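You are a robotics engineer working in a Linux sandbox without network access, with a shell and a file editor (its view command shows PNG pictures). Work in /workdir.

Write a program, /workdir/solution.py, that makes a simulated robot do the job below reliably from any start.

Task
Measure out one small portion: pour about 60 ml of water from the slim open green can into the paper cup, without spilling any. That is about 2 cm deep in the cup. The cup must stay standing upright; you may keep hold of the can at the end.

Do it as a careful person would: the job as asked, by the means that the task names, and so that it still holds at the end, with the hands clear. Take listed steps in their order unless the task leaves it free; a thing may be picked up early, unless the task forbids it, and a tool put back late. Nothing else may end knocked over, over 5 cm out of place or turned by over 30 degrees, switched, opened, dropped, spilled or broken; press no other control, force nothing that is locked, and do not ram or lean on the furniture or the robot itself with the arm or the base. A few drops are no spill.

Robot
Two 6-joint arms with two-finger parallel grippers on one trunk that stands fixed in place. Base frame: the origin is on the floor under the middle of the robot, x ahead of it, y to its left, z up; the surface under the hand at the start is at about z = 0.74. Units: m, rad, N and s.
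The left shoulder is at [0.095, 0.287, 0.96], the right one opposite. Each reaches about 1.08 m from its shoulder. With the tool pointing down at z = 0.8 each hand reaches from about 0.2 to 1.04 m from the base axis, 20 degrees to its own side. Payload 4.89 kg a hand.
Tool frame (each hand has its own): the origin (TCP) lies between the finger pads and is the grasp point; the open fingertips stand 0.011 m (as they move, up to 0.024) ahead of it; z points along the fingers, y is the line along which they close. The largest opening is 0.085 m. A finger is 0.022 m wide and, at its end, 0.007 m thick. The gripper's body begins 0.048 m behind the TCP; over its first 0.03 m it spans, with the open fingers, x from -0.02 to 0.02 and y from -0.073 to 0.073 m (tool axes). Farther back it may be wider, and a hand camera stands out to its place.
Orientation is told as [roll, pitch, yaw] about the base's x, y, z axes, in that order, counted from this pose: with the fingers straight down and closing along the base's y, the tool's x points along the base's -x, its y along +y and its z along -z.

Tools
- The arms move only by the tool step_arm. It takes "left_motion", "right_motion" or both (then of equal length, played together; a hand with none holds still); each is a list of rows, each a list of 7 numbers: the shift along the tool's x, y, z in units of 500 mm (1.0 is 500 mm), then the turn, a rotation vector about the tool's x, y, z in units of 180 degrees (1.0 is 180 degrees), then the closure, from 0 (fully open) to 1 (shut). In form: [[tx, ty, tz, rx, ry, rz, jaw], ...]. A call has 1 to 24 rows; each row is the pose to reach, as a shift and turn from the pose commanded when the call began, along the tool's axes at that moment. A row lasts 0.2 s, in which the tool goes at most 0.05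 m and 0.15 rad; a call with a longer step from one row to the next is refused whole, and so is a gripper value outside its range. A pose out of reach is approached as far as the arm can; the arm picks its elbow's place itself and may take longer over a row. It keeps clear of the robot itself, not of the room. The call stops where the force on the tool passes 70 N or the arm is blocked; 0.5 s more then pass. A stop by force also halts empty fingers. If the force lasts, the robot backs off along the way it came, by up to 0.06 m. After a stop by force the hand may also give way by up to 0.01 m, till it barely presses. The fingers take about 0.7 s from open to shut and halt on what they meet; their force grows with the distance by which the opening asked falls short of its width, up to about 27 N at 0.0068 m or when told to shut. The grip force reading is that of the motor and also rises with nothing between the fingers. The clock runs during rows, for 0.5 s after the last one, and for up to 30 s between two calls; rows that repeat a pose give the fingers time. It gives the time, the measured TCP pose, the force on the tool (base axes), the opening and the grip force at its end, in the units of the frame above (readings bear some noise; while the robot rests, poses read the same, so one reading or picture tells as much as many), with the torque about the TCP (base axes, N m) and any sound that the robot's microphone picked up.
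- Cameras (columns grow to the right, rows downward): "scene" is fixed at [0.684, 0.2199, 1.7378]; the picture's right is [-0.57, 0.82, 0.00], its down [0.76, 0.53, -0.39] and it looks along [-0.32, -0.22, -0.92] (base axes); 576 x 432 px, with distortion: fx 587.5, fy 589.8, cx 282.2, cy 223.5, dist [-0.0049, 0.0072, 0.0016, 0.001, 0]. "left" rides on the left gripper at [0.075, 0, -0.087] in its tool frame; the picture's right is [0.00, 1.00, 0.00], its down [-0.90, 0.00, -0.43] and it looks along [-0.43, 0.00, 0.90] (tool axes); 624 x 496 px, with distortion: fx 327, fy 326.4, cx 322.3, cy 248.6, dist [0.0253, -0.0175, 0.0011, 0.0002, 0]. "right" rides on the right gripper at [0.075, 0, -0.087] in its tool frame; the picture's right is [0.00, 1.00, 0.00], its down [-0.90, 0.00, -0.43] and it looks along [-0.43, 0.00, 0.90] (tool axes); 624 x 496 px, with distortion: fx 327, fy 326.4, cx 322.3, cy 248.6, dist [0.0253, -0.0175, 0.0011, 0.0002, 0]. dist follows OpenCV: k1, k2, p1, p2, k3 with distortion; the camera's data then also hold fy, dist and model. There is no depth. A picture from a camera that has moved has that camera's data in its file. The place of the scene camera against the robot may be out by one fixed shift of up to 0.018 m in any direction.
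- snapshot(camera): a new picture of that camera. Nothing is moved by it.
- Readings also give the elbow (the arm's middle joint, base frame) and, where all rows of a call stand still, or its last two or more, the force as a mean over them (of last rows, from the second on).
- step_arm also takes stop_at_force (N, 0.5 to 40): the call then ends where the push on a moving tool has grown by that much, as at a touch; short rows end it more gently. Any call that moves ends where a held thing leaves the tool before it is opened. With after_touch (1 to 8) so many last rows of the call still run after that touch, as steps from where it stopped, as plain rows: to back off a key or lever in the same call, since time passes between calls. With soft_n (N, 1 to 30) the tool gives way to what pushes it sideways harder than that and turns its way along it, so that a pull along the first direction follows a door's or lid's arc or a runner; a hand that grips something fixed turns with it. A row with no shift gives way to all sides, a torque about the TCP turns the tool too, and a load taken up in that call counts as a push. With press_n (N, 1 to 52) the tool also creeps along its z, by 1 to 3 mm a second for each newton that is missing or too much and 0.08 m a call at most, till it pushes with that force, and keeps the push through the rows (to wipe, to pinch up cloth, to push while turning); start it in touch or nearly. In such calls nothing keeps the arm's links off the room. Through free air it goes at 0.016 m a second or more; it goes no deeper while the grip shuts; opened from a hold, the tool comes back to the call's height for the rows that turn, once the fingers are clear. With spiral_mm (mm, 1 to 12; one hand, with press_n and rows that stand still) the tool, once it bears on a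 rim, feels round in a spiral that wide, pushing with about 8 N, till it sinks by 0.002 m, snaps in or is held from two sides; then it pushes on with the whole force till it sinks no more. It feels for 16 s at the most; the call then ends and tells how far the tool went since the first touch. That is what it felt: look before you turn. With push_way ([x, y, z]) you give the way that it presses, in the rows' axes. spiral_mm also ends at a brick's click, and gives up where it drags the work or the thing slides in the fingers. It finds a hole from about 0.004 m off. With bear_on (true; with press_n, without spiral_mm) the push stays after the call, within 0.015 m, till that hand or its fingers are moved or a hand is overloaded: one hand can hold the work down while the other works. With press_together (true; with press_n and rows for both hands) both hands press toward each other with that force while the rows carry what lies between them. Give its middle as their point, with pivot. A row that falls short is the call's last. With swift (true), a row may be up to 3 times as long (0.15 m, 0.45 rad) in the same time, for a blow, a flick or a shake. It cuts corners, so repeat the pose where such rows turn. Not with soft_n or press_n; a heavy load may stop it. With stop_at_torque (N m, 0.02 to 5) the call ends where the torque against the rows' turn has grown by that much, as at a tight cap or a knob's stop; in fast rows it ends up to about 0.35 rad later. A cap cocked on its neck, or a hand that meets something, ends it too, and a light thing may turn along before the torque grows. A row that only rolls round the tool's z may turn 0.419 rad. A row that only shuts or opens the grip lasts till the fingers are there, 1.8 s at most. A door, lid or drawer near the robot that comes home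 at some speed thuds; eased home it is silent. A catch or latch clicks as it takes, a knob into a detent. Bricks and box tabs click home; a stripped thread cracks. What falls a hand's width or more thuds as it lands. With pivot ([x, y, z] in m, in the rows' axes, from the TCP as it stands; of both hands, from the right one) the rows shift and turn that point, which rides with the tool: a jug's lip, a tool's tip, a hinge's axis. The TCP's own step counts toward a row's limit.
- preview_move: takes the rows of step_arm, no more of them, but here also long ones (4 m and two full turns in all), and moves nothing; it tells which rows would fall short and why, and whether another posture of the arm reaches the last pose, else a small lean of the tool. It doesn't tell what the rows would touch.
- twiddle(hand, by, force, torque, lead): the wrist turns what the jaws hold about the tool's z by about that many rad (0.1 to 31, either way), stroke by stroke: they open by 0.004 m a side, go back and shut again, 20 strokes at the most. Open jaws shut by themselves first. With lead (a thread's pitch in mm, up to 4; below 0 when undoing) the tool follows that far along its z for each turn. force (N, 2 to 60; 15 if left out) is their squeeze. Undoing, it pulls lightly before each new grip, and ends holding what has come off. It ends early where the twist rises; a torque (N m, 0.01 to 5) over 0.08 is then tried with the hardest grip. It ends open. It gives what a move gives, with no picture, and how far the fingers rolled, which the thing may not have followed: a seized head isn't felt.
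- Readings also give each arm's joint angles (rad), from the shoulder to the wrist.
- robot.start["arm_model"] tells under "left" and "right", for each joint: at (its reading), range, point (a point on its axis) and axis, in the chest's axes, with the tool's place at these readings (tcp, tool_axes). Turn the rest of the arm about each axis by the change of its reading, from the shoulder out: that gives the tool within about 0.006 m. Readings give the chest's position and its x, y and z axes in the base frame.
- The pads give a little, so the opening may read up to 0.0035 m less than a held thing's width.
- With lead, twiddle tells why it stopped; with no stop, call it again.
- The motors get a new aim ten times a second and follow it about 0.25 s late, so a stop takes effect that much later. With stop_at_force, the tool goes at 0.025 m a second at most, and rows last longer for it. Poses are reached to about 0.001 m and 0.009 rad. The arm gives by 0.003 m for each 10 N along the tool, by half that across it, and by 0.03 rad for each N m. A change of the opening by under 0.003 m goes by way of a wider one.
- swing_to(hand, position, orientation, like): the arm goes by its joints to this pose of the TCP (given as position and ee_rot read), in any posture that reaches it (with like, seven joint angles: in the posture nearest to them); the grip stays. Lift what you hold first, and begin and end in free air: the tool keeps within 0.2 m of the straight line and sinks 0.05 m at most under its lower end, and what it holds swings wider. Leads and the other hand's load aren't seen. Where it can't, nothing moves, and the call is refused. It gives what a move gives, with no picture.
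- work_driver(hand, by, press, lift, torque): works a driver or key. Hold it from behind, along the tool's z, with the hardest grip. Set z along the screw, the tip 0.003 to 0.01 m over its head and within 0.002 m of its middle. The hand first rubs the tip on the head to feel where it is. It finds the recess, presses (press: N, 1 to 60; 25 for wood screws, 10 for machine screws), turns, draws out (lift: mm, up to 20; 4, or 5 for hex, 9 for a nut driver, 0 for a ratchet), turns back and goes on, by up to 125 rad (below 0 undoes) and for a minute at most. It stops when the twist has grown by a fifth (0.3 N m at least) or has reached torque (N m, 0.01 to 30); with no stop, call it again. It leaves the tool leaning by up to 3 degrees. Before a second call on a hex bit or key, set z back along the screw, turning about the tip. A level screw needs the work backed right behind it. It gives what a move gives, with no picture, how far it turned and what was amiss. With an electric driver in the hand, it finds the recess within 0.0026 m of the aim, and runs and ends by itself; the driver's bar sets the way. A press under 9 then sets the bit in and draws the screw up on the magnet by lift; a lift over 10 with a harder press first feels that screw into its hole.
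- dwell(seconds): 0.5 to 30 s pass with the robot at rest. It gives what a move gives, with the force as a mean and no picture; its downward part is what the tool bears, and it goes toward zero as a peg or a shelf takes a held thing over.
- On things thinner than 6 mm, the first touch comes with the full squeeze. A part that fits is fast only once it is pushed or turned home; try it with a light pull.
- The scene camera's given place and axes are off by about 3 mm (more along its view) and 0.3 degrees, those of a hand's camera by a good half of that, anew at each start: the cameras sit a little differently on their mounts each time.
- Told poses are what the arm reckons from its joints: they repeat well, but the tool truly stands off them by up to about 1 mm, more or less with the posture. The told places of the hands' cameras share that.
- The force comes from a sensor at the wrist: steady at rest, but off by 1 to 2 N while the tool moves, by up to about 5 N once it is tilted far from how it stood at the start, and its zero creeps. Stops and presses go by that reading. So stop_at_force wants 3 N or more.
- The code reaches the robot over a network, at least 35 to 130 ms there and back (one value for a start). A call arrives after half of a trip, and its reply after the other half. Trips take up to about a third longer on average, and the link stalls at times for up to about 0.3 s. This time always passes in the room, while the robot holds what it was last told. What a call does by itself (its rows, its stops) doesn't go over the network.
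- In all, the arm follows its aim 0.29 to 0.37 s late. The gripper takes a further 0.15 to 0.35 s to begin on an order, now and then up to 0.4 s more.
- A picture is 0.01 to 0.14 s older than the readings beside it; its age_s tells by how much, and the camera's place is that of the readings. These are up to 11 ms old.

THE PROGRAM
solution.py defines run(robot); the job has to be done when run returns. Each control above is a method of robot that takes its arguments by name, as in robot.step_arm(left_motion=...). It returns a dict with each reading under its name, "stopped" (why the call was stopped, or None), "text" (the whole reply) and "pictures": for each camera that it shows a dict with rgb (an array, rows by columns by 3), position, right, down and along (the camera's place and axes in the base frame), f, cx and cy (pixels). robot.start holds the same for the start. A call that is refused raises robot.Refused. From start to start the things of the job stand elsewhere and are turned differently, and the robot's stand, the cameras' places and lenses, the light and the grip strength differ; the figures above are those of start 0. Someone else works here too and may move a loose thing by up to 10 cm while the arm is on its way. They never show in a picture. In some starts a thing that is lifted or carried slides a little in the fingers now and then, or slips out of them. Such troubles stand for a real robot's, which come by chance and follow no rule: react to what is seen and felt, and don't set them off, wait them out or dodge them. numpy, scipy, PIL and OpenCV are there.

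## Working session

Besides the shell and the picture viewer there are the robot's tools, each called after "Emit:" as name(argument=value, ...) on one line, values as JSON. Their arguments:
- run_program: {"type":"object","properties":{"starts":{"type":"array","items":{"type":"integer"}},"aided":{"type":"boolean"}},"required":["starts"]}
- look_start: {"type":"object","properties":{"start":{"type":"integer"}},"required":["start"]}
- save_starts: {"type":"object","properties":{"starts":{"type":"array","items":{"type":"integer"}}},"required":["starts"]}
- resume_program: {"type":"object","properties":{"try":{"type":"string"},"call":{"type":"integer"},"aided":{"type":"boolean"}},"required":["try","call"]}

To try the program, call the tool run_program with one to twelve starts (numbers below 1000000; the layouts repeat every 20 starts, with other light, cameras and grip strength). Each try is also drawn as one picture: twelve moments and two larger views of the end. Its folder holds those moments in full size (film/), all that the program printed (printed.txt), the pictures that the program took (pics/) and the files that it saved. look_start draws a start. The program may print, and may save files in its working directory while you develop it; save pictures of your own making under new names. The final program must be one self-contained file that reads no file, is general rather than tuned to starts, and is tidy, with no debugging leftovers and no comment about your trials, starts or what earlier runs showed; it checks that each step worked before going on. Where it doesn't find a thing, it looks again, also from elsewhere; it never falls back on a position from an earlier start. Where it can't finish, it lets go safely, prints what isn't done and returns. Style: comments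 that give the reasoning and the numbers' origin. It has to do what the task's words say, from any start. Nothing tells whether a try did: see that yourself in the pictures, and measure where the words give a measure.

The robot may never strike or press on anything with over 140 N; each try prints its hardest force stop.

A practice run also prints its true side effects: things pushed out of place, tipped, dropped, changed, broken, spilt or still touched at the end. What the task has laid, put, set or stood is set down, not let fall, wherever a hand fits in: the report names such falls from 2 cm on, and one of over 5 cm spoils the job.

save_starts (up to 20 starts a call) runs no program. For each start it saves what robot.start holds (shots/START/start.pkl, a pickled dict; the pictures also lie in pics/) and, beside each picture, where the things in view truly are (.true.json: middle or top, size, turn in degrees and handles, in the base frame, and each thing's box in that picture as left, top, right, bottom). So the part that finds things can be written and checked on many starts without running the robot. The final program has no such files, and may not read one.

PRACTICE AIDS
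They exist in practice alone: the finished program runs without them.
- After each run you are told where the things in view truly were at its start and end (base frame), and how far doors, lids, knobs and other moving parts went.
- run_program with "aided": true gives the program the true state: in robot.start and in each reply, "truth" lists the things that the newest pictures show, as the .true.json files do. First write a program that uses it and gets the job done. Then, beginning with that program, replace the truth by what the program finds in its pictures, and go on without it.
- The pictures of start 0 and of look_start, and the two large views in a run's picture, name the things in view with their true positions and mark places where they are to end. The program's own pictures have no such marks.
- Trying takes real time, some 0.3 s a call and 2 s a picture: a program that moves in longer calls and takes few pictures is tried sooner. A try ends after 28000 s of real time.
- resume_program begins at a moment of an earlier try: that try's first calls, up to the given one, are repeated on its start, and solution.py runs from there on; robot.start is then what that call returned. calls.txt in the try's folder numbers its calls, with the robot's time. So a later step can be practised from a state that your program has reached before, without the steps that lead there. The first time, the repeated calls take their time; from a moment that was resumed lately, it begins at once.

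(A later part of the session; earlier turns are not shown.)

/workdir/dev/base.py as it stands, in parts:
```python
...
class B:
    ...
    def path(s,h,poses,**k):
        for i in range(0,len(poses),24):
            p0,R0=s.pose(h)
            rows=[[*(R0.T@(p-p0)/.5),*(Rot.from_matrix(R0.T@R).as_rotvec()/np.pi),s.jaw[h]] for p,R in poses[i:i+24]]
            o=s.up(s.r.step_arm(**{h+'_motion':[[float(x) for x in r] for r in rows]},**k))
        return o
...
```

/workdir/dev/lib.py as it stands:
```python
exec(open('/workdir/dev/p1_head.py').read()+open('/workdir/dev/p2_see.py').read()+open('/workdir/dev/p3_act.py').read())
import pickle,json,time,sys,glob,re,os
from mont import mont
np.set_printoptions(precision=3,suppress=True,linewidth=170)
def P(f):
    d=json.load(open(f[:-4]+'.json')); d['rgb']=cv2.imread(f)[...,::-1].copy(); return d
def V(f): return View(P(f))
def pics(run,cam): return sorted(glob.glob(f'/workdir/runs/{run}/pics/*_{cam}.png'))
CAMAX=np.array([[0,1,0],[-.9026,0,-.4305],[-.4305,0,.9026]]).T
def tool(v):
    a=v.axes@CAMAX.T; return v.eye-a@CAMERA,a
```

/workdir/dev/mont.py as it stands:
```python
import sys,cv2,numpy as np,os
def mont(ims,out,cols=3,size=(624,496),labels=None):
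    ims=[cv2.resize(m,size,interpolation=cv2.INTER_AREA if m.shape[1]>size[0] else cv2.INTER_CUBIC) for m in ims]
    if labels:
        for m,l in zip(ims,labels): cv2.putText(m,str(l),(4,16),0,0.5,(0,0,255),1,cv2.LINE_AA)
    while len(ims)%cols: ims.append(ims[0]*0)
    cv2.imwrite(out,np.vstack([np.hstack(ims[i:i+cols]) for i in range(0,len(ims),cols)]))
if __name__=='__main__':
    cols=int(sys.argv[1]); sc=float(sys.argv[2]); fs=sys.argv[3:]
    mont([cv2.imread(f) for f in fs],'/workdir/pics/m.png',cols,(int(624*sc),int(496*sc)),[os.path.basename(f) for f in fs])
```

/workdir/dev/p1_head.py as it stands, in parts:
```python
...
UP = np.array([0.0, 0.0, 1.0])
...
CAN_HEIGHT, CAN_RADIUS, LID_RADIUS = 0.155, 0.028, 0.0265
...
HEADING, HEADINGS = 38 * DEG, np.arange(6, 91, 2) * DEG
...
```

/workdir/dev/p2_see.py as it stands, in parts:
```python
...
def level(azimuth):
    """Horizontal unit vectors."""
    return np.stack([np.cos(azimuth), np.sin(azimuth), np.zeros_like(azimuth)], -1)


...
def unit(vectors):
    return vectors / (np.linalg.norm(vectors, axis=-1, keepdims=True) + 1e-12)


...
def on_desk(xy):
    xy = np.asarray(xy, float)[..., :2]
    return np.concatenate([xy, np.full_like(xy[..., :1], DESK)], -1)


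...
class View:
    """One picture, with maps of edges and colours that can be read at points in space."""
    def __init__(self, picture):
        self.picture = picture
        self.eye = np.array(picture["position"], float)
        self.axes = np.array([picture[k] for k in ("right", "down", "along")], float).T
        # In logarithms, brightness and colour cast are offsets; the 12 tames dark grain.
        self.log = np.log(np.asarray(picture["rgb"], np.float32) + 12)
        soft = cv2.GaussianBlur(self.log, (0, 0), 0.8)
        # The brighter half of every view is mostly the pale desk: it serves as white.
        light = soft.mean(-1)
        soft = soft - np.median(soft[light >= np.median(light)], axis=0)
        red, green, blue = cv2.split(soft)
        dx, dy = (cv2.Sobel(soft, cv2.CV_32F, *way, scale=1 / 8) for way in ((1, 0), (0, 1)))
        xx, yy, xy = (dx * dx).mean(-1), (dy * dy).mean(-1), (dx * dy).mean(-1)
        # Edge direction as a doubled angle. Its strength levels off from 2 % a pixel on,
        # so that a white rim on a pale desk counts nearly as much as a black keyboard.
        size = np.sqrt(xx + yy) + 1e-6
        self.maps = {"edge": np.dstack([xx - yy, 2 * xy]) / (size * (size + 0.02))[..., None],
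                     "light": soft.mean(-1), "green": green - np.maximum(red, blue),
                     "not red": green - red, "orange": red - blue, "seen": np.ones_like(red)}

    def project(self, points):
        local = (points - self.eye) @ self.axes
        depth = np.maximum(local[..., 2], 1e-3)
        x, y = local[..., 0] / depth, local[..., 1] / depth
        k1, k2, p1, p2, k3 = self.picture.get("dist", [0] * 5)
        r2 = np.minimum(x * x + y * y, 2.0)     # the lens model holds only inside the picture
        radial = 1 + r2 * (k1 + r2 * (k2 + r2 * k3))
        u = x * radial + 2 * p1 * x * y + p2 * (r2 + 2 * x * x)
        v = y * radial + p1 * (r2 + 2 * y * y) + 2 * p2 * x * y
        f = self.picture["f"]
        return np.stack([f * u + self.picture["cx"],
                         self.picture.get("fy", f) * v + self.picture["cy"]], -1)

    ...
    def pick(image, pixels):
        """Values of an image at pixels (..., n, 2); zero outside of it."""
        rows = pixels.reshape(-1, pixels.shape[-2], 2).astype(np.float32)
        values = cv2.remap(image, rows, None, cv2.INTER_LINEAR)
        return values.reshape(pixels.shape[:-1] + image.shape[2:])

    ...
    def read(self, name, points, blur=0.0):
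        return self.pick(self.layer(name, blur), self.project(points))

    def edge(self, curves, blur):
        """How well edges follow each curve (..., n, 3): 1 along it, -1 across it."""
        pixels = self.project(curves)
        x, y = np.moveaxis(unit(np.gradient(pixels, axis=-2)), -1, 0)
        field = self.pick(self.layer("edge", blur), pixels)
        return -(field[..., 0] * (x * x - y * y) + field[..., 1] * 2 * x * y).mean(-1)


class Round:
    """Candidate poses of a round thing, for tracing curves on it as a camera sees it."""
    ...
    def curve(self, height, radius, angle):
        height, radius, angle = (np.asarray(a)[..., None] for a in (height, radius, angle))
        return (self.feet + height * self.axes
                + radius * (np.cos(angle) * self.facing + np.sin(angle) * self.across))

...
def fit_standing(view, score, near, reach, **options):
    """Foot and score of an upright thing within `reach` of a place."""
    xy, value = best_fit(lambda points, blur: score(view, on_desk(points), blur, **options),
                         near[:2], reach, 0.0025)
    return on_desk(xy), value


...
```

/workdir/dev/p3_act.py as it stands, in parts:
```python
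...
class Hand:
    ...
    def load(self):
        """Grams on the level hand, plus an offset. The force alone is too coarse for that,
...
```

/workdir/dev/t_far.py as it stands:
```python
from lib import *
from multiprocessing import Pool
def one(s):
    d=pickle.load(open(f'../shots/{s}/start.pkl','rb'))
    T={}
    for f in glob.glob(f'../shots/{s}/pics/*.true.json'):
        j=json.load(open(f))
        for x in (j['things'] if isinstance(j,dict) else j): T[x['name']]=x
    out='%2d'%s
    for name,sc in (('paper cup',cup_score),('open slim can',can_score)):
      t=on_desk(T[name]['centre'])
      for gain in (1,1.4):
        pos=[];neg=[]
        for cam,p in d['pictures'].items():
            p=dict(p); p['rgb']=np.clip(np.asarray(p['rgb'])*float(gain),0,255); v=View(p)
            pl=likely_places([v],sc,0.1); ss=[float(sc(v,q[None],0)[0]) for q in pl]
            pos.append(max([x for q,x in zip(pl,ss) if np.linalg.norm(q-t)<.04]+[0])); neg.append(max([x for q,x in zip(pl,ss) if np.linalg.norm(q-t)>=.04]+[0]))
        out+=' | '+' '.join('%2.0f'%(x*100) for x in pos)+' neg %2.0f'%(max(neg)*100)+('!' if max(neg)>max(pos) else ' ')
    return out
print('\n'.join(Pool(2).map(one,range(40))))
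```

Emit:
run_program(starts=[12])

```text
start 12: the program ran to its end; ended at 207 s after 170 calls; force stops 0; side effects: none; picture: runs/023_start12/film.png
truly, at the start (base frame, m): open slim can middle [0.664, -0.03, 0.817], turned -143.0 degrees; paper cup middle [0.402, 0.25, 0.796], turned 99.0 degrees; back sanitizer bottle pump middle [0.529, 0.42, 0.942], slid to -0.0 (shut 0.0, open 0.013); front sanitizer bottle pump middle [0.5, 0.511, 0.95], slid to -0.0 (shut 0.0, open 0.013); back sanitizer bottle middle [0.533, 0.421, 0.831], turned -160.0 degrees; front sanitizer bottle middle [0.497, 0.509, 0.835], turned 172.0 degrees; space key middle [0.639, 0.049, 0.754], slid to 0.0 (shut 0.0, open 0.003); second alt key middle [0.698, 0.009, 0.754], slid to 0.0 (shut 0.0, open 0.003); system key middle [0.718, -0.005, 0.754], slid to 0.0 (shut 0.0, open 0.003); letter n key middle [0.664, 0.055, 0.755], slid to 0.0 (shut 0.0, open 0.003); letter m key middle [0.679, 0.044, 0.755], slid to 0.0 (shut 0.0, open 0.003); letter b key middle [0.648, 0.066, 0.755], slid to 0.0 (shut 0.0, open 0.003); alt key middle [0.58, 0.089, 0.754], slid to 0.0 (shut 0.0, open 0.003); comma key middle [0.695, 0.034, 0.755], slid to 0.0 (shut 0.0, open 0.003); letter v key middle [0.632, 0.076, 0.755], slid to 0.0 (shut 0.0, open 0.003); point key middle [0.711, 0.023, 0.755], slid to 0.0 (shut 0.0, open 0.003)
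truly, at the end (base frame, m): open slim can middle [0.487, 0.077, 0.858], turned -158.0 degrees; paper cup middle [0.402, 0.25, 0.796], turned 99.0 degrees; control key middle [0.541, 0.116, 0.754], slid to 0.0 (shut 0.0, open 0.003); function key middle [0.561, 0.102, 0.754], slid to 0.0 (shut 0.0, open 0.003); shift key middle [0.56, 0.126, 0.755], slid to 0.0 (shut 0.0, open 0.003); alt key middle [0.58, 0.089, 0.754], slid to 0.0 (shut 0.0, open 0.003); caps key middle [0.566, 0.144, 0.756], slid to 0.0 (shut 0.0, open 0.003); letter z key middle [0.585, 0.109, 0.755], slid to 0.0 (shut 0.0, open 0.003); letter a key middle [0.588, 0.13, 0.756], slid to 0.0 (shut 0.0, open 0.003); letter x key middle [0.601, 0.098, 0.755], slid to 0.0 (shut 0.0, open 0.003); tab key middle [0.575, 0.161, 0.757], slid to 0.0 (shut 0.0, open 0.003); letter s key middle [0.604, 0.119, 0.756], slid to 0.0 (shut 0.0, open 0.003); letter q key middle [0.595, 0.148, 0.757], slid to 0.0 (shut 0.0, open 0.003); letter c key middle [0.617, 0.087, 0.755], slid to 0.0 (shut 0.0, open 0.003); letter d key middle [0.619, 0.108, 0.756], slid to 0.0 (shut 0.0, open 0.003); letter w key middle [0.61, 0.137, 0.757], slid to 0.0 (shut 0.0, open 0.003)
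truly, parts that move: back sanitizer bottle pump slides from 0 (shut) to 13 (open) mm: -0 at the start, -0 to -0 on the way, -0 at the end; front sanitizer bottle pump slides from 0 (shut) to 13 (open) mm: -0 at the start, -0 to -0 on the way, -0 at the end; space key slides from 0 (shut) to 3 (open) mm: 0 at the start, 0 to 0 on the way, 0 at the end; second alt key slides from 0 (shut) to 3 (open) mm: 0 at the start, 0 to 0 on the way, 0 at the end; system key slides from 0 (shut) to 3 (open) mm: 0 at the start, 0 to 0 on the way, 0 at the end; letter n key slides from 0 (shut) to 3 (open) mm: 0 at the start, 0 to 0 on the way, 0 at the end; letter m key slides from 0 (shut) to 3 (open) mm: 0 at the start, 0 to 0 on the way, 0 at the end; letter b key slides from 0 (shut) to 3 (open) mm: 0 at the start, 0 to 0 on the way, 0 at the end
The can slid in the fingers; standing it down.
The can slid in the fingers; standing it down.
Poured about 56 ml, going by the water line.
```

```bash
cd /workdir/dev; python3 summ.py 023; cat p9_log.py; cut -c1-170 ../runs/023_start12/log.txt | head -150
```

```text
023_start12 can 0.43 0.56 0.67 0.21 cup 0.81 0.75 hole ['134 0.66', '138 0.41', '145 0.31'] held ['74/-10', '32/-7', '70/-6', '38/-6', '74/-10'] floor ['-1.2'] prev 0 head ['26'] norim 0
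    water 111.5 -> 117.4 10?(2) 16(5) 21(9) 22(10) 28(9) 27(9) 33(8) 33(9) 50(8) 55(9) 58(8) 56(9) tilt 83.12


# ---- practice logging only
import sys as _sys
np.set_printoptions(precision=4, suppress=True, linewidth=170)
_T = {}
_S = {}
_LOG = open('log.txt', 'w')
def _log(*a):
    print('%6.1f' % _S.get('time', 0), *a, file=_LOG); _LOG.flush()
class _Proxy:
    def __init__(s, r):
        s.r = r; s.start = r.start; s.Refused = r.Refused; s.up(r.start)
    def up(s, o):
        _S.update({k: v for k, v in o.items() if k not in ('pictures', 'text')})
        t = o.get('truth')
        if t:
            for x in (t.get('things', []) if isinstance(t, dict) else t): _T[x['name']] = x
        if o.get('stopped'): _log('STOP', o['stopped'], o.get('right_position'))
        return o
    def __getattr__(s, n):
        def call(**k):
            _S['calls'] = _S.get('calls', 0) + 1
            o = s.up(getattr(s.r, n)(**k))
            if n == 'swing_to': _log('joints', o['right_joint angles'])
            if n == 'preview_move' and 'short' in o['text']: _log('preview', o['text'][:150])
            return o
        return call
def _wrap(name, show):
    f = globals()[name]
    def g(*a, **k):
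        r = f(*a, **k); m = show(r, _sys._getframe(1).f_code.co_name, *a, **k)
        if m: _log('#%d' % _S.get('calls', 0), m)
        return r
    globals()[name] = g
def _tilt():
    R = Rotation.from_euler('xyz', _S['right_ee_rot']).as_matrix() @ TOOL_DOWN
    return np.arccos(min(1, (R @ [np.cos(GRIP_PITCH), 0, -np.sin(GRIP_PITCH)])[2])) / DEG
_wrap('fit_standing', lambda r, who, v, sc, near, reach, **k: None if who in ('likely_places', '<listcomp>') else f'{who} {sc.__name__} {r[0][:2]} d {np.round((r[0]-near)[:2]*1e3,1)} score {r[1]:.2f}')
_wrap('fit_at_hand', lambda r, who, *a: f'{"held" if who=="sees_held_can" else "near"} {np.round(r[0]*1e3,1)} score {r[1]:.2f} w {_S["right_grip_width"]} F {_S["right_grip_force"]} tilt {_tilt():.2f}')
_wrap('hole_darkness', lambda r, who, *a: f'hole {r.argmax()} {r.max():.2f}')
_wrap('likely_places', lambda r, who, v, sc, *a: f'likely {sc.__name__} {[x[:2] for x in r]}')
_wrap('water_line', lambda r, who, w, d: f'LINE depth {r[0]*1e3:.1f} floor {floor_line(d)*1e3:.1f} step {r[1]:.3f} ml {volume_at(r[0]-floor_line(d)):.1f} tilt {_tilt():.2f}')
_wrap('rim_in_sight', lambda r, *a: f'rim {r}')
_ph = Job.pour_heading
def _p(self, cup):
    r = _ph(self, cup); _log('heading', r and round(r / DEG)); return r
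Job.pour_heading = _p
_gauge = Job.gauge
def _g(self, expected):
    _gauge(self, expected); _S['job'] = self; _log(f'   gauge expected {expected:.1f} poured {self.poured:.1f} seen {self.seen} water {self.water:.1f}')
Job.gauge = _g
_run = run
def run(robot):
    _run(_Proxy(robot))
   7.2 joints [-0.017, 0.061, 0.0, 1.824, -0.421, -1.031, -0.436]
   7.2 #4 likely cup_score [array([0.4104, 0.2504])]
   7.2 heading 26
  13.1 #9 watch_cup cup_score [0.4048 0.2479] d [-5.6 -2.5] score 0.81
  13.1 #9 rim True
  13.1 #9 likely can_score [array([ 0.6631, -0.029 ])]
  16.5 #12 inspect_can can_score [ 0.6627 -0.0286] d [-0.4  0.4] score 0.45
  16.5 #12 hole 134 0.66
  18.2 #14 reach_for_can can_score [ 0.6625 -0.0292] d [-0.2 -0.6] score 0.56
  19.4 #16 reach_for_can can_score [ 0.6625 -0.0299] d [ 0.  -0.6] score 0.73
  21.0 #18 near [81.9  0.2 85.1] score 0.75 w 0.0851 F 0.1 tilt 0.09
  22.6 #20 near [78.1  0.2 38.9] score 0.78 w 0.0851 F 0.1 tilt 0.09
  24.5 #22 near [ 73.7  -0.7 -10.1] score 0.69 w 0.0851 F 0.0 tilt 0.09
  33.8 #29 held [73.6 -1.2 -9.8] score 0.72 w 0.0535 F 13.1 tilt 0.09
  38.4 #34 check_cup cup_score [0.4047 0.2481] d [-0.   0.3] score 0.80
  40.5 #36 held [ 70.4  -0.9 -10.5] score 0.21 w 0.0524 F 7.8 tilt 0.07
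  40.5 #36 held [32.5 -1.3 -7. ] score 0.67 w 0.0524 F 7.8 tilt 0.07
  43.7 STOP stopped in row 3 (right hand): the force on the tool changed by as much as was asked; the commanded pose now lies on the row's line, as far along as the tool 
  47.8 #43 inspect_can can_score [ 0.6184 -0.0163] d [-0.2 -1.4] score 0.43
  47.8 #43 hole 138 0.41
  49.5 #45 reach_for_can can_score [ 0.6189 -0.0159] d [0.5 0.4] score 0.57
  50.7 #47 reach_for_can can_score [ 0.6183 -0.0166] d [-0.6 -0.6] score 0.73
  52.2 #49 near [82.2  0.  84.6] score 0.76 w 0.0851 F 0.0 tilt 0.03
  54.0 #51 near [78.   0.5 40.6] score 0.76 w 0.0851 F 0.0 tilt 0.03
  55.8 #53 near [ 73.5  -0.8 -10.9] score 0.69 w 0.0851 F 0.0 tilt 0.06
  65.4 #60 held [70.4  1.2 -6.3] score 0.25 w 0.0524 F 9.6 tilt 0.09
  65.4 #60 held [37.8 -0.7 -6.3] score 0.71 w 0.0524 F 9.6 tilt 0.09
  68.6 STOP stopped in row 3 (right hand): the force on the tool changed by as much as was asked; the commanded pose now lies on the row's line, as far along as the tool 
  72.9 #67 inspect_can can_score [ 0.609  -0.0261] d [-1.9 -0.6] score 0.44
  72.9 #67 hole 145 0.31
  74.7 #69 reach_for_can can_score [ 0.6092 -0.0264] d [ 0.2 -0.3] score 0.63
  75.9 #71 reach_for_can can_score [ 0.6086 -0.027 ] d [-0.6 -0.6] score 0.72
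  77.6 #73 near [82.2  0.  82.9] score 0.74 w 0.0848 F 0.1 tilt 0.17
  79.4 #75 near [78.1  0.7 42.9] score 0.74 w 0.0848 F 0.0 tilt 0.24
  81.2 #77 near [ 73.2  -0.2 -12.2] score 0.67 w 0.0848 F 0.0 tilt 0.24
  90.3 #84 held [ 73.5  -1.  -10.2] score 0.70 w 0.0535 F 11.0 tilt 0.12
  95.3 #89 check_cup cup_score [0.4045 0.2479] d [-0.3  0. ] score 0.81
  96.7 #91 held [ 72.3  -1.  -13.5] score 0.73 w 0.0535 F 10.4 tilt 0.10
  96.7 #92 check_cup cup_score [0.4045 0.2479] d [-0.3  0. ] score 0.81
  98.7 #94 held [ 72.5  -1.2 -12.7] score 0.70 w 0.0535 F 10.2 tilt 0.13
  98.7 #95 check_cup cup_score [0.4047 0.2479] d [-0.  0.] score 0.81
 100.5 #97 held [ 72.5  -1.6 -12.4] score 0.68 w 0.0535 F 10.3 tilt 0.38
 100.5 #98 check_cup cup_score [0.4047 0.2479] d [-0.  0.] score 0.81
 102.5 #100 held [ 72.7  -0.7 -12. ] score 0.70 w 0.0535 F 9.8 tilt 0.34
 102.5 #101 check_cup cup_score [0.4046 0.2481] d [-0.1  0.3] score 0.77
 103.9 #103 held [ 72.7  -0.7 -11.9] score 0.69 w 0.0535 F 10.6 tilt 0.34
 103.9 #104 check_cup cup_score [0.4047 0.2481] d [-0.   0.3] score 0.78
 109.3 #106 held [ 72.9  -0.5 -12. ] score 0.74 w 0.0535 F 9.9 tilt 57.56
 109.3 #107 check_cup cup_score [0.405  0.2479] d [0.2 0. ] score 0.76
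 112.1 #109 held [ 73.2  -0.7 -12.2] score 0.72 w 0.0535 F 10.0 tilt 57.45
 112.1 #110 check_cup cup_score [0.4045 0.2479] d [-0.3  0. ] score 0.83
 117.2 #112 held [ 73.4  -0.4 -11.7] score 0.67 w 0.0535 F 10.4 tilt 73.47
 119.2 #114 held [ 73.4  -1.2 -12.7] score 0.66 w 0.0535 F 10.3 tilt 74.52
 121.2 #116 check_cup cup_score [0.4044 0.2481] d [-0.4  0.3] score 0.77
 121.2 #116 LINE depth -3.7 floor -1.2 step 0.011 ml -6.5 tilt 74.52
 121.2    gauge expected -40.0 poured 0.0 seen False water 111.5
 122.8 #118 held [ 72.8  -1.2 -12.7] score 0.66 w 0.0535 F 10.3 tilt 75.45
 124.7 #120 check_cup cup_score [0.4044 0.2479] d [-0.4  0. ] score 0.75
 124.7 #120 LINE depth -5.7 floor -1.2 step 0.012 ml -11.7 tilt 75.45
 124.7    gauge expected -30.0 poured 0.0 seen False water 111.5
 126.3 #122 held [ 72.9  -0.5 -12.7] score 0.65 w 0.0535 F 10.2 tilt 76.17
 128.3 #124 check_cup cup_score [0.4044 0.2479] d [-0.4  0. ] score 0.76
 128.3 #124 LINE depth -4.5 floor -1.2 step 0.011 ml -8.5 tilt 76.29
 128.3    gauge expected -20.0 poured 0.0 seen False water 111.5
 129.9 #126 held [ 73.8  -1.2 -12.3] score 0.65 w 0.0535 F 10.6 tilt 77.33
 131.9 #128 check_cup cup_score [0.4045 0.2479] d [-0.3  0. ] score 0.77
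 131.9 #128 LINE depth 7.8 floor -1.2 step 0.011 ml 24.7 tilt 77.33
 131.9    gauge expected -10.0 poured 0.0 seen False water 111.5
 133.5 #130 held [ 73.6  -0.2 -12.5] score 0.64 w 0.0535 F 10.9 tilt 78.26
 135.5 #132 check_cup cup_score [0.4044 0.2479] d [-0.4  0. ] score 0.79
 135.5 #132 LINE depth 5.8 floor -1.2 step 0.016 ml 19.1 tilt 78.26
 135.5    gauge expected 0.0 poured 0.0 seen False water 111.5
 137.1 #134 held [ 73.6  -0.5 -12.3] score 0.62 w 0.0535 F 10.5 tilt 79.10
 139.2 #136 check_cup cup_score [0.4044 0.2479] d [-0.4  0. ] score 0.80
 139.2 #136 LINE depth -5.0 floor -1.2 step 0.019 ml -9.7 tilt 79.10
 139.2    gauge expected 10.0 poured 10.0 seen False water 111.5
 140.8 #138 held [ 73.1  -0.7 -12. ] score 0.63 w 0.0535 F 9.9 tilt 80.26
 145.8 #140 check_cup cup_score [0.4041 0.2479] d [-0.6  0. ] score 0.80
 145.8 #140 LINE depth 4.5 floor -1.2 step 0.047 ml 15.6 tilt 80.15
 145.8    gauge expected 20.0 poured 15.6 seen True water 111.5
 150.6 #142 check_cup cup_score [0.4044 0.2479] d [-0.4  0. ] score 0.80
 150.6 #142 LINE depth 6.5 floor -1.2 step 0.094 ml 21.2 tilt 80.15
 150.6    gauge expected 15.6 poured 21.2 seen True water 107.1
 155.3 #144 check_cup cup_score [0.4041 0.2479] d [-0.6  0. ] score 0.80
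 155.3 #144 LINE depth 6.8 floor -1.2 step 0.097 ml 21.9 tilt 80.15
 155.3    gauge expected 21.2 poured 21.9 seen True water 112.7
 156.9 #146 held [ 73.1  -0.4 -12. ] score 0.61 w 0.0535 F 10.0 tilt 81.19
 162.1 #148 check_cup cup_score [0.4044 0.2481] d [-0.4  0.3] score 0.79
 162.1 #148 LINE depth 8.8 floor -1.2 step 0.090 ml 27.6 tilt 81.19
 162.1    gauge expected 31.2 poured 27.6 seen True water 112.7
 166.8 #150 check_cup cup_score [0.4041 0.2479] d [-0.6  0. ] score 0.79
 166.8 #150 LINE depth 8.5 floor -1.2 step 0.087 ml 26.9 tilt 81.19
 166.8    gauge expected 31.2 poured 26.9 seen True water 112.7
 168.4 #152 held [ 73.6  -0.2 -11.9] score 0.60 w 0.0535 F 10.4 tilt 82.23
 173.4 #154 check_cup cup_score [0.4041 0.2479] d [-0.6  0. ] score 0.78
 173.4 #154 LINE depth 10.8 floor -1.2 step 0.080 ml 33.4 tilt 82.23
 173.4    gauge expected 41.2 poured 33.4 seen True water 112.7
 178.1 #156 check_cup cup_score [0.4044 0.2481] d [-0.4  0.3] score 0.77
 178.1 #156 LINE depth 10.8 floor -1.2 step 0.086 ml 33.4 tilt 82.23
 178.1    gauge expected 41.2 poured 33.4 seen True water 112.7
 179.7 #158 held [ 73.4  -0.2 -11.7] score 0.61 w 0.0535 F 9.7 tilt 83.06
 184.7 #160 check_cup cup_score [0.4044 0.2479] d [-0.4  0. ] score 0.77
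 184.7 #160 LINE depth 16.3 floor -1.2 step 0.081 ml 49.9 tilt 83.12
 184.7    gauge expected 50.6 poured 49.9 seen True water 112.7
 189.4 #162 check_cup cup_score [0.4044 0.2479] d [-0.4  0. ] score 0.78
 189.4 #162 LINE depth 18.0 floor -1.2 step 0.089 ml 55.3 tilt 83.12
 189.4    gauge expected 50.6 poured 55.3 seen True water 112.7
 194.2 #164 check_cup cup_score [0.4044 0.2479] d [-0.4  0. ] score 0.78
 194.2 #164 LINE depth 18.8 floor -1.2 step 0.083 ml 57.7 tilt 83.12
 194.2    gauge expected 55.3 poured 57.7 seen True water 117.4
 203.6 #168 check_cup cup_score [0.4046 0.2481] d [-0.1  0.3] score 0.78
 203.6 #168 LINE depth 18.3 floor -1.2 step 0.089 ml 56.1 tilt 0.24
 203.6    gauge expected 57.7 poured 56.1 seen True water 117.4
 203.6 #169 held [ 72.8  -1.2 -12.5] score 0.69 w 0.0535 F 9.4 tilt 0.24
```

View /workdir/runs/023_start12/film.png

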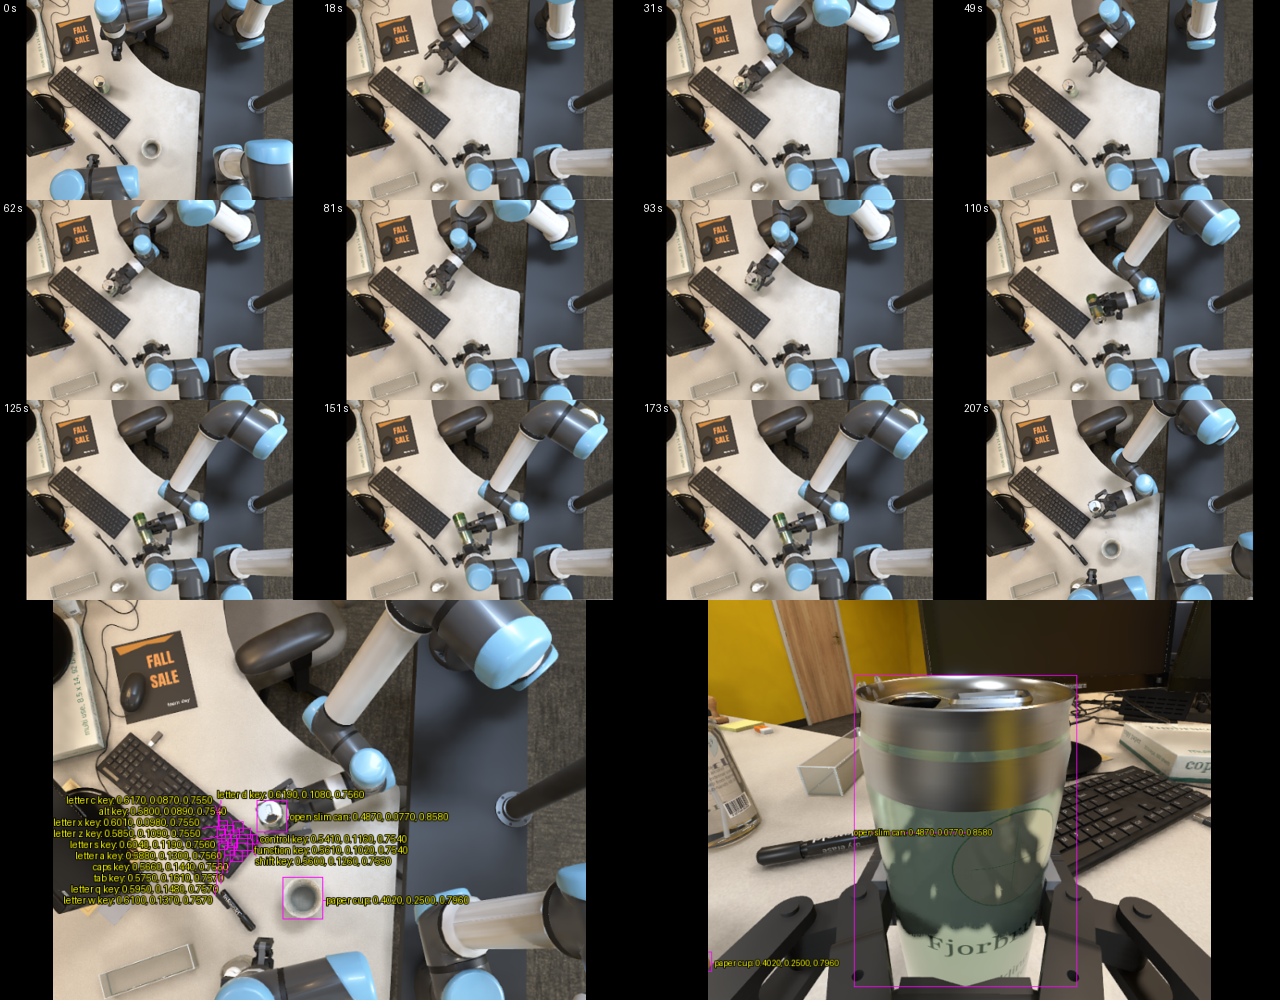

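View /workdir/runs/022_start46/pics/015_right.png

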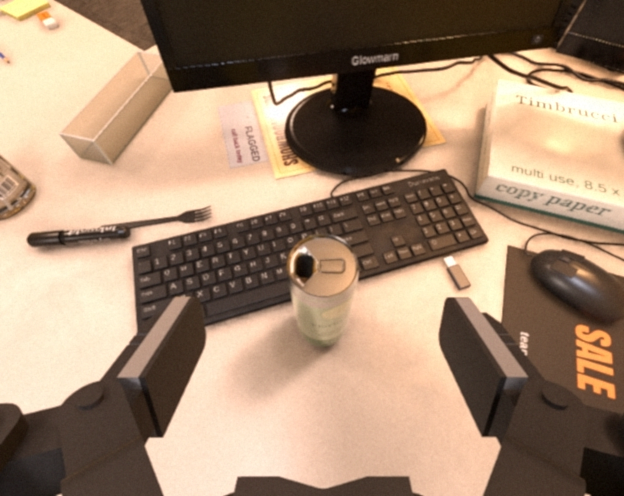

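```bash
cd /workdir/dev; cat > t_wb.py <<'E'
from lib import *
p=P('../runs/022_start46/pics/015_right.png'); im=p['rgb']
L=np.log(im.astype(np.float32)+12); l=L.mean(-1); m=l>=np.median(l)
print('clipped share of bright half',(im[m].max(-1)>=250).mean(), 'median',np.median(im[m],0))
u=m&(im.max(-1)<245); print('unclipped median',np.median(im[u],0))
v=View(p); 
f,s=fit_standing(v,lambda v,ft,b:v.edge(Round(v,ft).curve(CAN_HEIGHT,LID_RADIUS,Round.FULL),b),v.eye+0.11*level(HEADING),0.02); print(f,s)
can=Round(v,f[None]); h=np.linspace(.02,.135,14); body=can.curve(h,CAN_RADIUS,np.resize([-.6,0,.6],14))
print(v.read('green',body)); print(v.read('not red',body)); print(v.read('orange',body)); print(v.pick(im,v.project(body)))
E
python3 t_wb.py; grep -h "inspect_can" ../runs/*/log.txt | awk '{print $NF}' | sort -n | tr '\n' ' '
```

```text
clipped share of bright half 0.6900847808105872 median [254. 219. 180.]
unclipped median [230. 186. 156.]
[ 0.663 -0.028  0.74 ] 0.6015314015950463
[[ 0.021  0.025 -0.015  0.007  0.002 -0.019  0.004  0.015 -0.019  0.008  0.005 -0.049  0.014 -0.023]]
[[ 0.021  0.025 -0.015  0.007  0.002 -0.019  0.004  0.015 -0.019  0.008  0.005 -0.049  0.014 -0.023]]
[[0.068 0.071 0.064 0.047 0.043 0.06  0.061 0.033 0.07  0.048 0.047 0.137 0.031 0.026]]
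[[[128 113  82]
  [133 117  85]
  [183 155 120]
  [160 139 107]
  [174 150 117]
  [185 156 122]
  [156 134 102]
  [179 156 121]
  [186 155 120]
  [158 136 105]
  [188 163 126]
  [200 163 121]
  [173 151 117]
  [192 160 131]]]
0.18 0.40 0.41 0.41 0.41 0.42 0.42 0.43 0.43 0.43 0.43 0.43 0.44 0.44 0.44 0.44 0.44 0.44 0.44 0.44 0.44 0.44 0.44 0.44 0.44 0.45 0.45 0.45 0.45 0.45 0.45 0.45 0.45 0.45 0.45 0.45 0.45 0.45 0.45 0.45 0.45 0.45 0.45 0.45 0.45 0.45 0.45 0.46 0.46 0.46 0.46 0.46 0.46 0.46 0.46 0.46 0.46 0.46 0.46 0.46 0.46 0.46 0.46 0.46 0.46 0.46 0.46 0.46 0.46 0.46 0.46 0.46 0.47 0.47 0.47 0.47 0.47 0.47 0.47 0.47 0.47 0.47 0.47 0.48 0.48 0.48 0.48 0.48 0.48 0.48 0.48 0.49 0.49 0.49 0.49 0.49 0.49 0.50 0.51 0.51 0.51 0.51 0.51 0.52 0.52 0.52 0.53 0.53 0.53 0.54 0.54 
```

```bash
cd /workdir/dev; cp p2_see.py p2_see_old.py; python3 - <<'E'
s=open('p2_see.py').read()
old=s[s.index("        # The brighter half of every view"):s.index("        dx, dy = (cv2.Sobel")]
new='''        # The brighter half of every view is mostly the pale desk: it serves as white.
        light = soft.mean(-1)
        pale = light >= np.median(light)
        # Glare clips the strongest colour first, so pixels near 255 have no hue to go by.
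        unclipped = np.max(picture["rgb"], axis=-1) < 250
        white = soft[pale & unclipped] if np.any(pale & unclipped) else soft[pale]
        red, green, blue = cv2.split(soft - np.median(white - white.mean(-1, keepdims=True), 0))
'''
s=s.replace(old,new)
old=s[s.index('''                     "light": soft.mean(-1), "green"'''):s.index("    def project(self")]
new='''                     "light": light - np.median(light[pale]), "seen": np.ones_like(light),
                     "green": unclipped * (green - np.maximum(red, blue)),
                     "not red": green - red, "orange": unclipped * (red - blue)}

'''
s=s.replace(old,new); open('p2_see.py','w').write(s)
E
cat > t_wb2.py <<'E'
import lib
from lib import *
G={}; exec(open('p1_head.py').read()+open('p2_see_old.py').read(),G); Old=G['View']
rows={}
for lg in sorted(glob.glob('../runs/0[12][0-9]_*/log.txt')):
    run=os.path.dirname(lg); n={}
    calls=open(run+'/calls.txt').read().splitlines()
    L=[l for l in open(lg) if re.search(r'(inspect_can|reach_for_can|watch_cup) (can|cup)_score',l)]
    R=pics(os.path.basename(run),'right'); Lf=pics(os.path.basename(run),'left')
    seen=set()
    for l in L:
        m=re.search(r'(\w+) (can|cup)_score \[\s*(\S+)\s+(\S+)\s*\].*score (\S+)',l); who=m[1]
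        if who in seen: continue
        seen.add(who); f=on_desk([float(m[3]),float(m[4])]); sc=float(m[5])
        fn=can_score if m[2]=='can' else functools.partial(cup_score,close=True)
        cand=(R if m[2]=='can' else Lf)[:14]
        def ok(c):
            d=json.load(open(c[:-4]+'.json')); e=np.array(d['position'])-f
            if who=='inspect_can': return abs(e[2]-.38)<.02 and abs(np.linalg.norm(e[:2])-.11)<.03
            if who=='reach_for_can': return .27<e[2]<.34 and np.linalg.norm(e[:2])<.2
            return np.linalg.norm(np.cross(unit(e-.055*UP),d['along']))<.5 and e[2]<.38 and np.linalg.norm(e[:2])<.2
        c=[c for c in cand if ok(c)]
        if not c: continue
        p=P(c[0]); out=[]
        for g in ([1,1,1],[1.45,1.25,1.05],[1.05,1.25,1.45],[1.2,1.4,1.2],[1.4,1.2,1.4],[1.5,1.5,1.5],[.5,.5,.5]):
            q=dict(p); q['rgb']=np.clip(p['rgb']*np.array(g),0,255).astype(np.uint8)
            out.append([float(fn(C(q),f[None],0)[0]) for C in (Old,View)])
        if who!='inspect_can' or True: rows.setdefault(who,[]).append(out)
for k,v in rows.items():
    v=np.array(v); print(k,len(v))
    for q in (0,5,20,50): print(q,'old',np.percentile(v[...,0],q,axis=0),'new',np.percentile(v[...,1],q,axis=0))
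E
python3 t_wb2.py
```

```text
watch_cup 32
0 old [0.659 0.586 0.531 0.52  0.495 0.452 0.654] new [0.659 0.363 0.531 0.52  0.273 0.226 0.654]
5 old [0.747 0.685 0.651 0.626 0.592 0.501 0.735] new [0.747 0.564 0.651 0.626 0.531 0.306 0.735]
20 old [0.757 0.712 0.702 0.669 0.621 0.552 0.751] new [0.757 0.703 0.702 0.669 0.621 0.502 0.751]
50 old [0.769 0.73  0.725 0.733 0.695 0.595 0.764] new [0.769 0.73  0.725 0.733 0.695 0.587 0.764]
inspect_can 32
0 old [0.182 0.005 0.211 0.177 0.008 0.008 0.184] new [0.413 0.097 0.413 0.347 0.097 0.108 0.181]
5 old [0.403 0.022 0.347 0.43  0.025 0.038 0.37 ] new [0.428 0.327 0.417 0.391 0.365 0.304 0.376]
20 old [0.433 0.046 0.441 0.465 0.051 0.093 0.396] new [0.446 0.391 0.443 0.429 0.407 0.387 0.416]
50 old [0.451 0.073 0.465 0.488 0.157 0.249 0.418] new [0.459 0.435 0.454 0.45  0.454 0.428 0.431]
reach_for_can 32
0 old [-0.181 -0.189 -0.177 -0.186 -0.167 -0.182 -0.192] new [-0.17  -0.185 -0.17  -0.183 -0.158 -0.179 -0.184]
5 old [0.509 0.067 0.454 0.464 0.078 0.142 0.482] new [0.538 0.431 0.509 0.419 0.421 0.344 0.506]
20 old [0.546 0.17  0.549 0.563 0.222 0.356 0.517] new [0.574 0.5   0.527 0.492 0.505 0.398 0.544]
50 old [0.569 0.414 0.575 0.604 0.516 0.42  0.54 ] new [0.597 0.555 0.577 0.572 0.546 0.523 0.567]
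```

```bash
cd /workdir/dev; cp p2_see_old.py p2_see.py; python3 - <<'E'
s=open('p2_see.py').read()
old=s[s.index("        soft = soft - np.median(soft[light"):s.index("        dx, dy = (cv2.Sobel")]
new='''        pale = light >= np.median(light)
        soft = soft - np.median(soft[pale], axis=0)
        red, green, blue = cv2.split(soft)
        # Glare clips the desk's strongest colour first and so hides part of the cast. The
        # paint's faint green is therefore judged among pixels short of 255 alone.
        unclipped = np.max(picture["rgb"], axis=-1) < 250
        hues = soft - (np.median(soft[pale & unclipped], 0) if np.any(pale & unclipped) else 0)
        paint = unclipped * (hues[..., 1] - np.maximum(hues[..., 0], hues[..., 2]))
'''
s=s.replace(old,new).replace('"green": green - np.maximum(red, blue),\n                     "not red": green - red, "orange"','"green": paint, "not red": green - red,\n                     "orange"')
open('p2_see.py','w').write(s)
E
sed -n '/^class View/,/def project/p' p2_see.py; python3 t_wb2.py; python3 t_far.py
```

```text
class View:
    """One picture, with maps of edges and colours that can be read at points in space."""

    def __init__(self, picture):
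        self.picture = picture
        self.eye = np.array(picture["position"], float)
        self.axes = np.array([picture[k] for k in ("right", "down", "along")], float).T
        # In logarithms, brightness and colour cast are offsets; the 12 tames dark grain.
        self.log = np.log(np.asarray(picture["rgb"], np.float32) + 12)
        soft = cv2.GaussianBlur(self.log, (0, 0), 0.8)
        # The brighter half of every view is mostly the pale desk: it serves as white.
        light = soft.mean(-1)
        pale = light >= np.median(light)
        soft = soft - np.median(soft[pale], axis=0)
        red, green, blue = cv2.split(soft)
        # Glare clips the desk's strongest colour first and so hides part of the cast. The
        # paint's faint green is therefore judged among pixels short of 255 alone.
        unclipped = np.max(picture["rgb"], axis=-1) < 250
        hues = soft - (np.median(soft[pale & unclipped], 0) if np.any(pale & unclipped) else 0)
        paint = unclipped * (hues[..., 1] - np.maximum(hues[..., 0], hues[..., 2]))
        dx, dy = (cv2.Sobel(soft, cv2.CV_32F, *way, scale=1 / 8) for way in ((1, 0), (0, 1)))
        xx, yy, xy = (dx * dx).mean(-1), (dy * dy).mean(-1), (dx * dy).mean(-1)
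        # Edge direction as a doubled angle. Its strength levels off from 2 % a pixel on,
        # so that a white rim on a pale desk counts nearly as much as a black keyboard.
        size = np.sqrt(xx + yy) + 1e-6
        self.maps = {"edge": np.dstack([xx - yy, 2 * xy]) / (size * (size + 0.02))[..., None],
                     "light": soft.mean(-1), "green": paint, "not red": green - red,
                     "orange": red - blue, "seen": np.ones_like(red)}

    def project(self, points):
watch_cup 32
0 old [0.659 0.586 0.531 0.52  0.495 0.452 0.654] new [0.659 0.586 0.531 0.52  0.495 0.452 0.654]
5 old [0.747 0.685 0.651 0.626 0.592 0.501 0.735] new [0.747 0.685 0.651 0.626 0.592 0.501 0.735]
20 old [0.757 0.712 0.702 0.669 0.621 0.552 0.751] new [0.757 0.712 0.702 0.669 0.621 0.552 0.751]
50 old [0.769 0.73  0.725 0.733 0.695 0.595 0.764] new [0.769 0.73  0.725 0.733 0.695 0.595 0.764]
inspect_can 32
0 old [0.182 0.005 0.211 0.177 0.008 0.008 0.184] new [0.408 0.097 0.408 0.357 0.101 0.105 0.184]
5 old [0.403 0.022 0.347 0.43  0.025 0.038 0.37 ] new [0.418 0.336 0.424 0.367 0.373 0.326 0.37 ]
20 old [0.433 0.046 0.441 0.465 0.051 0.093 0.396] new [0.441 0.395 0.439 0.401 0.41  0.402 0.396]
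50 old [0.451 0.073 0.465 0.488 0.157 0.249 0.418] new [0.454 0.426 0.455 0.438 0.451 0.418 0.418]
reach_for_can 32
0 old [-0.181 -0.189 -0.177 -0.186 -0.167 -0.182 -0.192] new [-0.181 -0.192 -0.178 -0.186 -0.193 -0.192 -0.192]
5 old [0.509 0.067 0.454 0.464 0.078 0.142 0.482] new [0.509 0.21  0.247 0.195 0.24  0.207 0.482]
20 old [0.546 0.17  0.549 0.563 0.222 0.356 0.517] new [0.55  0.287 0.422 0.379 0.301 0.304 0.517]
50 old [0.569 0.414 0.575 0.604 0.516 0.42  0.54 ] new [0.565 0.375 0.563 0.493 0.386 0.373 0.54 ]
 0 | 72 65  0 neg 49  | 54  0  0 neg 49  | 36 57  0 neg 12  | 34 52  0 neg  0 
 1 | 77  0 74 neg 51  | 70  0 64 neg 52  | 53 56 54 neg 29  | 56 57 54 neg 31 
 2 | 80 55 70 neg 49  | 44  0 52 neg 50  | 45 54 65 neg 22  | 43 51 58 neg 27 
 3 | 75 79 58 neg 53  | 64 60 52 neg 52  |  0 44 68 neg  0  | 25 43 44 neg 16 
 4 | 77  0  0 neg 51  | 70  0  0 neg 51  |  0 62 66 neg  0  |  0 65 57 neg  0 
 5 | 77  0 76 neg 52  | 72  0 47 neg 50  | 24 57 67 neg 15  | 30 55 49 neg 18 
 6 | 84  0  0 neg 49  | 77  0  0 neg 50  | 13 58 66 neg  0  | 12 60 66 neg  0 
 7 | 76  0 76 neg 48  | 51  0 47 neg 48  | 45 50 68 neg 31  | 26 43 64 neg 18 
 8 | 80  0  0 neg 47  | 60  0  0 neg 49  | 43 53 64 neg 13  | 22 58 52 neg 21 
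 9 | 73 69 61 neg 53  | 53 46 51 neg 53! | 53 43 66 neg  0  | 29 42 66 neg  0 
10 | 74  0  0 neg 47  | 64  0  0 neg 48  | 17 61 69 neg  0  |  0 64 66 neg  0 
11 | 79 54  0 neg 50  | 70  0  0 neg 49  | 50 60 25 neg 30  | 43 59 25 neg 26 
12 | 75  0  0 neg 50  | 50  0  0 neg 52! | 47 58 58 neg 23  | 28 56 54 neg 21 
13 | 78  0 75 neg 59  | 64  0 55 neg 56  | 41 62 62 neg 31  | 37 56 51 neg 30 
14 | 84  0  0 neg 50  | 81  0  0 neg 49  |  0 61 54 neg 13  |  0 59 50 neg  0 
15 | 78  0  0 neg 53  | 70  0  0 neg 53  | 45 60 52 neg 17  | 55 61 53 neg 21 
16 | 79  0  0 neg 53  | 66  0  0 neg 51  | 54 63 66 neg  0  | 13 48 67 neg  0 
17 | 72  0 61 neg 52  | 55  0 47 neg 50  |  0 61 69 neg  0  |  0 61 67 neg  0 
18 | 78  0 70 neg 54  | 60  0 54 neg 54  | 31 59 56 neg 15  | 11 53 58 neg 14 
19 | 73  0  0 neg 50  | 55  0  0 neg 47  | 38 56 47 neg 16  |  0 56 47 neg 12 
20 | 78 75 73 neg 50  | 72 62 51 neg 49  | 35 63 63 neg 13  | 15 63 31 neg 15 
21 | 78  0 68 neg 50  | 66  0 49 neg 50  | 42 50 58 neg 17  | 45 52 54 neg 18 
22 | 74 50  0 neg 55  | 46 47  0 neg 54! | 28 44  0 neg 22  | 19 42  0 neg 23 
23 | 70 51 80 neg 51  | 56  0 62 neg 49  |  0 52 50 neg 20  | 13 40 49 neg 29 
24 | 78  0  0 neg 53  | 69  0  0 neg 54  | 37 57 69 neg  0  | 38 57 70 neg 11 
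25 | 77 54  0 neg 54  | 55 50  0 neg 53  | 42 57  0 neg 15  | 50 56  0 neg 14 
26 | 84  0  0 neg 55  | 81  0  0 neg 55  |  0 51 69 neg  0  |  0 52 70 neg 17 
27 | 81  0  0 neg 50  | 73  0  0 neg 51  | 41 49 53 neg 17  | 44 45 54 neg 21 
28 | 81  0  0 neg 51  | 78  0  0 neg 51  |  0 52 67 neg 16  |  0 53 32 neg  0 
29 | 75  0 56 neg 48  | 57  0 46 neg 47  | 20 53 50 neg  0  | 55 50 46 neg 20 
30 | 79  0  0 neg 50  | 74  0  0 neg 50  |  0 54 54 neg  0  |  0 59 27 neg  0 
31 | 80 47 50 neg 47  | 49 47  0 neg 46  | 54 60 61 neg 18  | 33 59 61 neg 24 
32 | 74 53 57 neg 54  | 73 49 49 neg 54  | 41 63 57 neg 12  | 19 58 54 neg  0 
33 | 80 60 76 neg 50  | 66 56 54 neg 51  | 32 57 67 neg 23  | 23 58 45 neg 23 
34 | 85  0  0 neg 52  | 81  0  0 neg 52  | 31 57  0 neg  0  | 12 56  0 neg  0 
35 | 77  0  0 neg 50  | 59  0  0 neg 47  | 45 60  0 neg 20  | 52 59  0 neg 16 
36 | 75  0  0 neg 49  | 52  0  0 neg 49  | 27 56 69 neg 12  | 11 60 69 neg  0 
37 | 73 80 73 neg 53  | 51 60 64 neg 52  | 57 58 61 neg  0  | 28 58 62 neg  0 
38 | 73  0  0 neg 48  | 60  0  0 neg 50  | 33 58 34 neg  0  | 28 55 35 neg  0 
39 | 50 55 71 neg 60  | 50  0 71 neg 60  | 20 63 66 neg 17  | 21 58 66 neg 17 
```

```bash
cd /workdir/dev; python3 - <<'E'
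s=open('p2_see.py').read()
old=s[s.index("        hues = soft - (np.median"):s.index("        dx, dy = (cv2.Sobel")]
new='''        excess = np.dstack([green - red, green - blue])
        cast = np.median(excess[pale & unclipped], axis=0) if np.any(pale & unclipped) else 0
        paint = unclipped * (excess - cast).min(-1)
'''
s=s.replace(old,new)
open('p2_see.py','w').write(s)
E
python3 t_wb2.py; python3 t_far.py | cut -d'|' -f1,4,5
```

```text
watch_cup 32
0 old [0.659 0.586 0.531 0.52  0.495 0.452 0.654] new [0.659 0.586 0.531 0.52  0.495 0.452 0.654]
5 old [0.747 0.685 0.651 0.626 0.592 0.501 0.735] new [0.747 0.685 0.651 0.626 0.592 0.501 0.735]
20 old [0.757 0.712 0.702 0.669 0.621 0.552 0.751] new [0.757 0.712 0.702 0.669 0.621 0.552 0.751]
50 old [0.769 0.73  0.725 0.733 0.695 0.595 0.764] new [0.769 0.73  0.725 0.733 0.695 0.595 0.764]
inspect_can 32
0 old [0.182 0.005 0.211 0.177 0.008 0.008 0.184] new [0.407 0.096 0.409 0.338 0.093 0.105 0.151]
5 old [0.403 0.022 0.347 0.43  0.025 0.038 0.37 ] new [0.425 0.32  0.418 0.408 0.363 0.309 0.374]
20 old [0.433 0.046 0.441 0.465 0.051 0.093 0.396] new [0.444 0.4   0.444 0.433 0.412 0.392 0.414]
50 old [0.451 0.073 0.465 0.488 0.157 0.249 0.418] new [0.457 0.442 0.451 0.448 0.458 0.437 0.427]
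reach_for_can 32
0 old [-0.181 -0.189 -0.177 -0.186 -0.167 -0.182 -0.192] new [-0.169 -0.186 -0.171 -0.183 -0.162 -0.181 -0.184]
5 old [0.509 0.067 0.454 0.464 0.078 0.142 0.482] new [0.536 0.432 0.492 0.418 0.41  0.343 0.51 ]
20 old [0.546 0.17  0.549 0.563 0.222 0.356 0.517] new [0.574 0.483 0.522 0.491 0.499 0.394 0.541]
50 old [0.569 0.414 0.575 0.604 0.516 0.42  0.54 ] new [0.596 0.546 0.572 0.571 0.536 0.515 0.564]
 0 | 34 58  0 neg 11  | 34 51  0 neg 11 
 1 | 51 58 53 neg 26  | 56 58 54 neg 31 
 2 | 46 57 65 neg 23  | 40 51 58 neg 26 
 3 | 32 44 68 neg 19  | 37 44 44 neg 13 
 4 | 11 67 66 neg  0  |  0 65 58 neg 11 
 5 | 26 58 66 neg 11  | 28 55 49 neg 13 
 6 | 28 59 65 neg  0  | 27 60 66 neg  0 
 7 | 41 52 68 neg 28  | 34 43 64 neg 26 
 8 | 44 57 64 neg 15  | 28 59 52 neg 24 
 9 | 51 43 66 neg  0  | 31 43 65 neg  0 
10 | 18 65 69 neg  0  | 15 63 65 neg  0 
11 | 49 62 25 neg 29  | 48 61 25 neg 30 
12 | 43 59 58 neg 22  | 31 60 54 neg 22 
13 | 40 64 61 neg 26  | 37 56 49 neg 31 
14 | 31 61 53 neg  0  | 19 60 50 neg  0 
15 | 46 61 52 neg 18  | 47 61 53 neg 22 
16 | 45 66 67 neg 11  | 37 49 67 neg 12 
17 | 22 64 68 neg  0  | 18 62 67 neg  0 
18 | 31 59 56 neg 15  | 25 55 58 neg 15 
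19 | 36 57 46 neg 15  | 21 55 47 neg 16 
20 | 41 63 63 neg 16  | 38 63 31 neg 18 
21 | 45 52 57 neg 15  | 43 52 54 neg 17 
22 | 30 45  0 neg 22  | 24 44  0 neg 25 
23 | 27 53 51 neg 24  | 27 40 48 neg 21 
24 | 34 57 69 neg  0  | 36 57 70 neg  0 
25 | 42 58  0 neg 14  | 48 57  0 neg 14 
26 | 25 53 69 neg 14  |  0 53 70 neg 18 
27 | 42 51 53 neg 17  | 41 51 54 neg 19 
28 | 22 53 66 neg 17  | 19 54 30 neg 17 
29 | 48 56 49 neg 13  | 48 50 46 neg 11 
30 | 21 57 54 neg  0  | 14 59 27 neg  0 
31 | 50 61 60 neg 18  | 31 60 61 neg 23 
32 | 45 64 57 neg 14  | 43 63 53 neg 16 
33 | 29 58 67 neg 24  | 29 58 39 neg 23 
34 | 36 57  0 neg 11  | 37 57  0 neg  0 
35 | 45 61  0 neg 20  | 52 61  0 neg 17 
36 | 20 58 69 neg 11  | 10 59 69 neg  0 
37 | 49 59 60 neg  0  | 22 59 62 neg  0 
38 | 31 59 35 neg  0  | 28 60 34 neg  0 
39 | 29 63 65 neg 16  | 30 58 66 neg 17 
```

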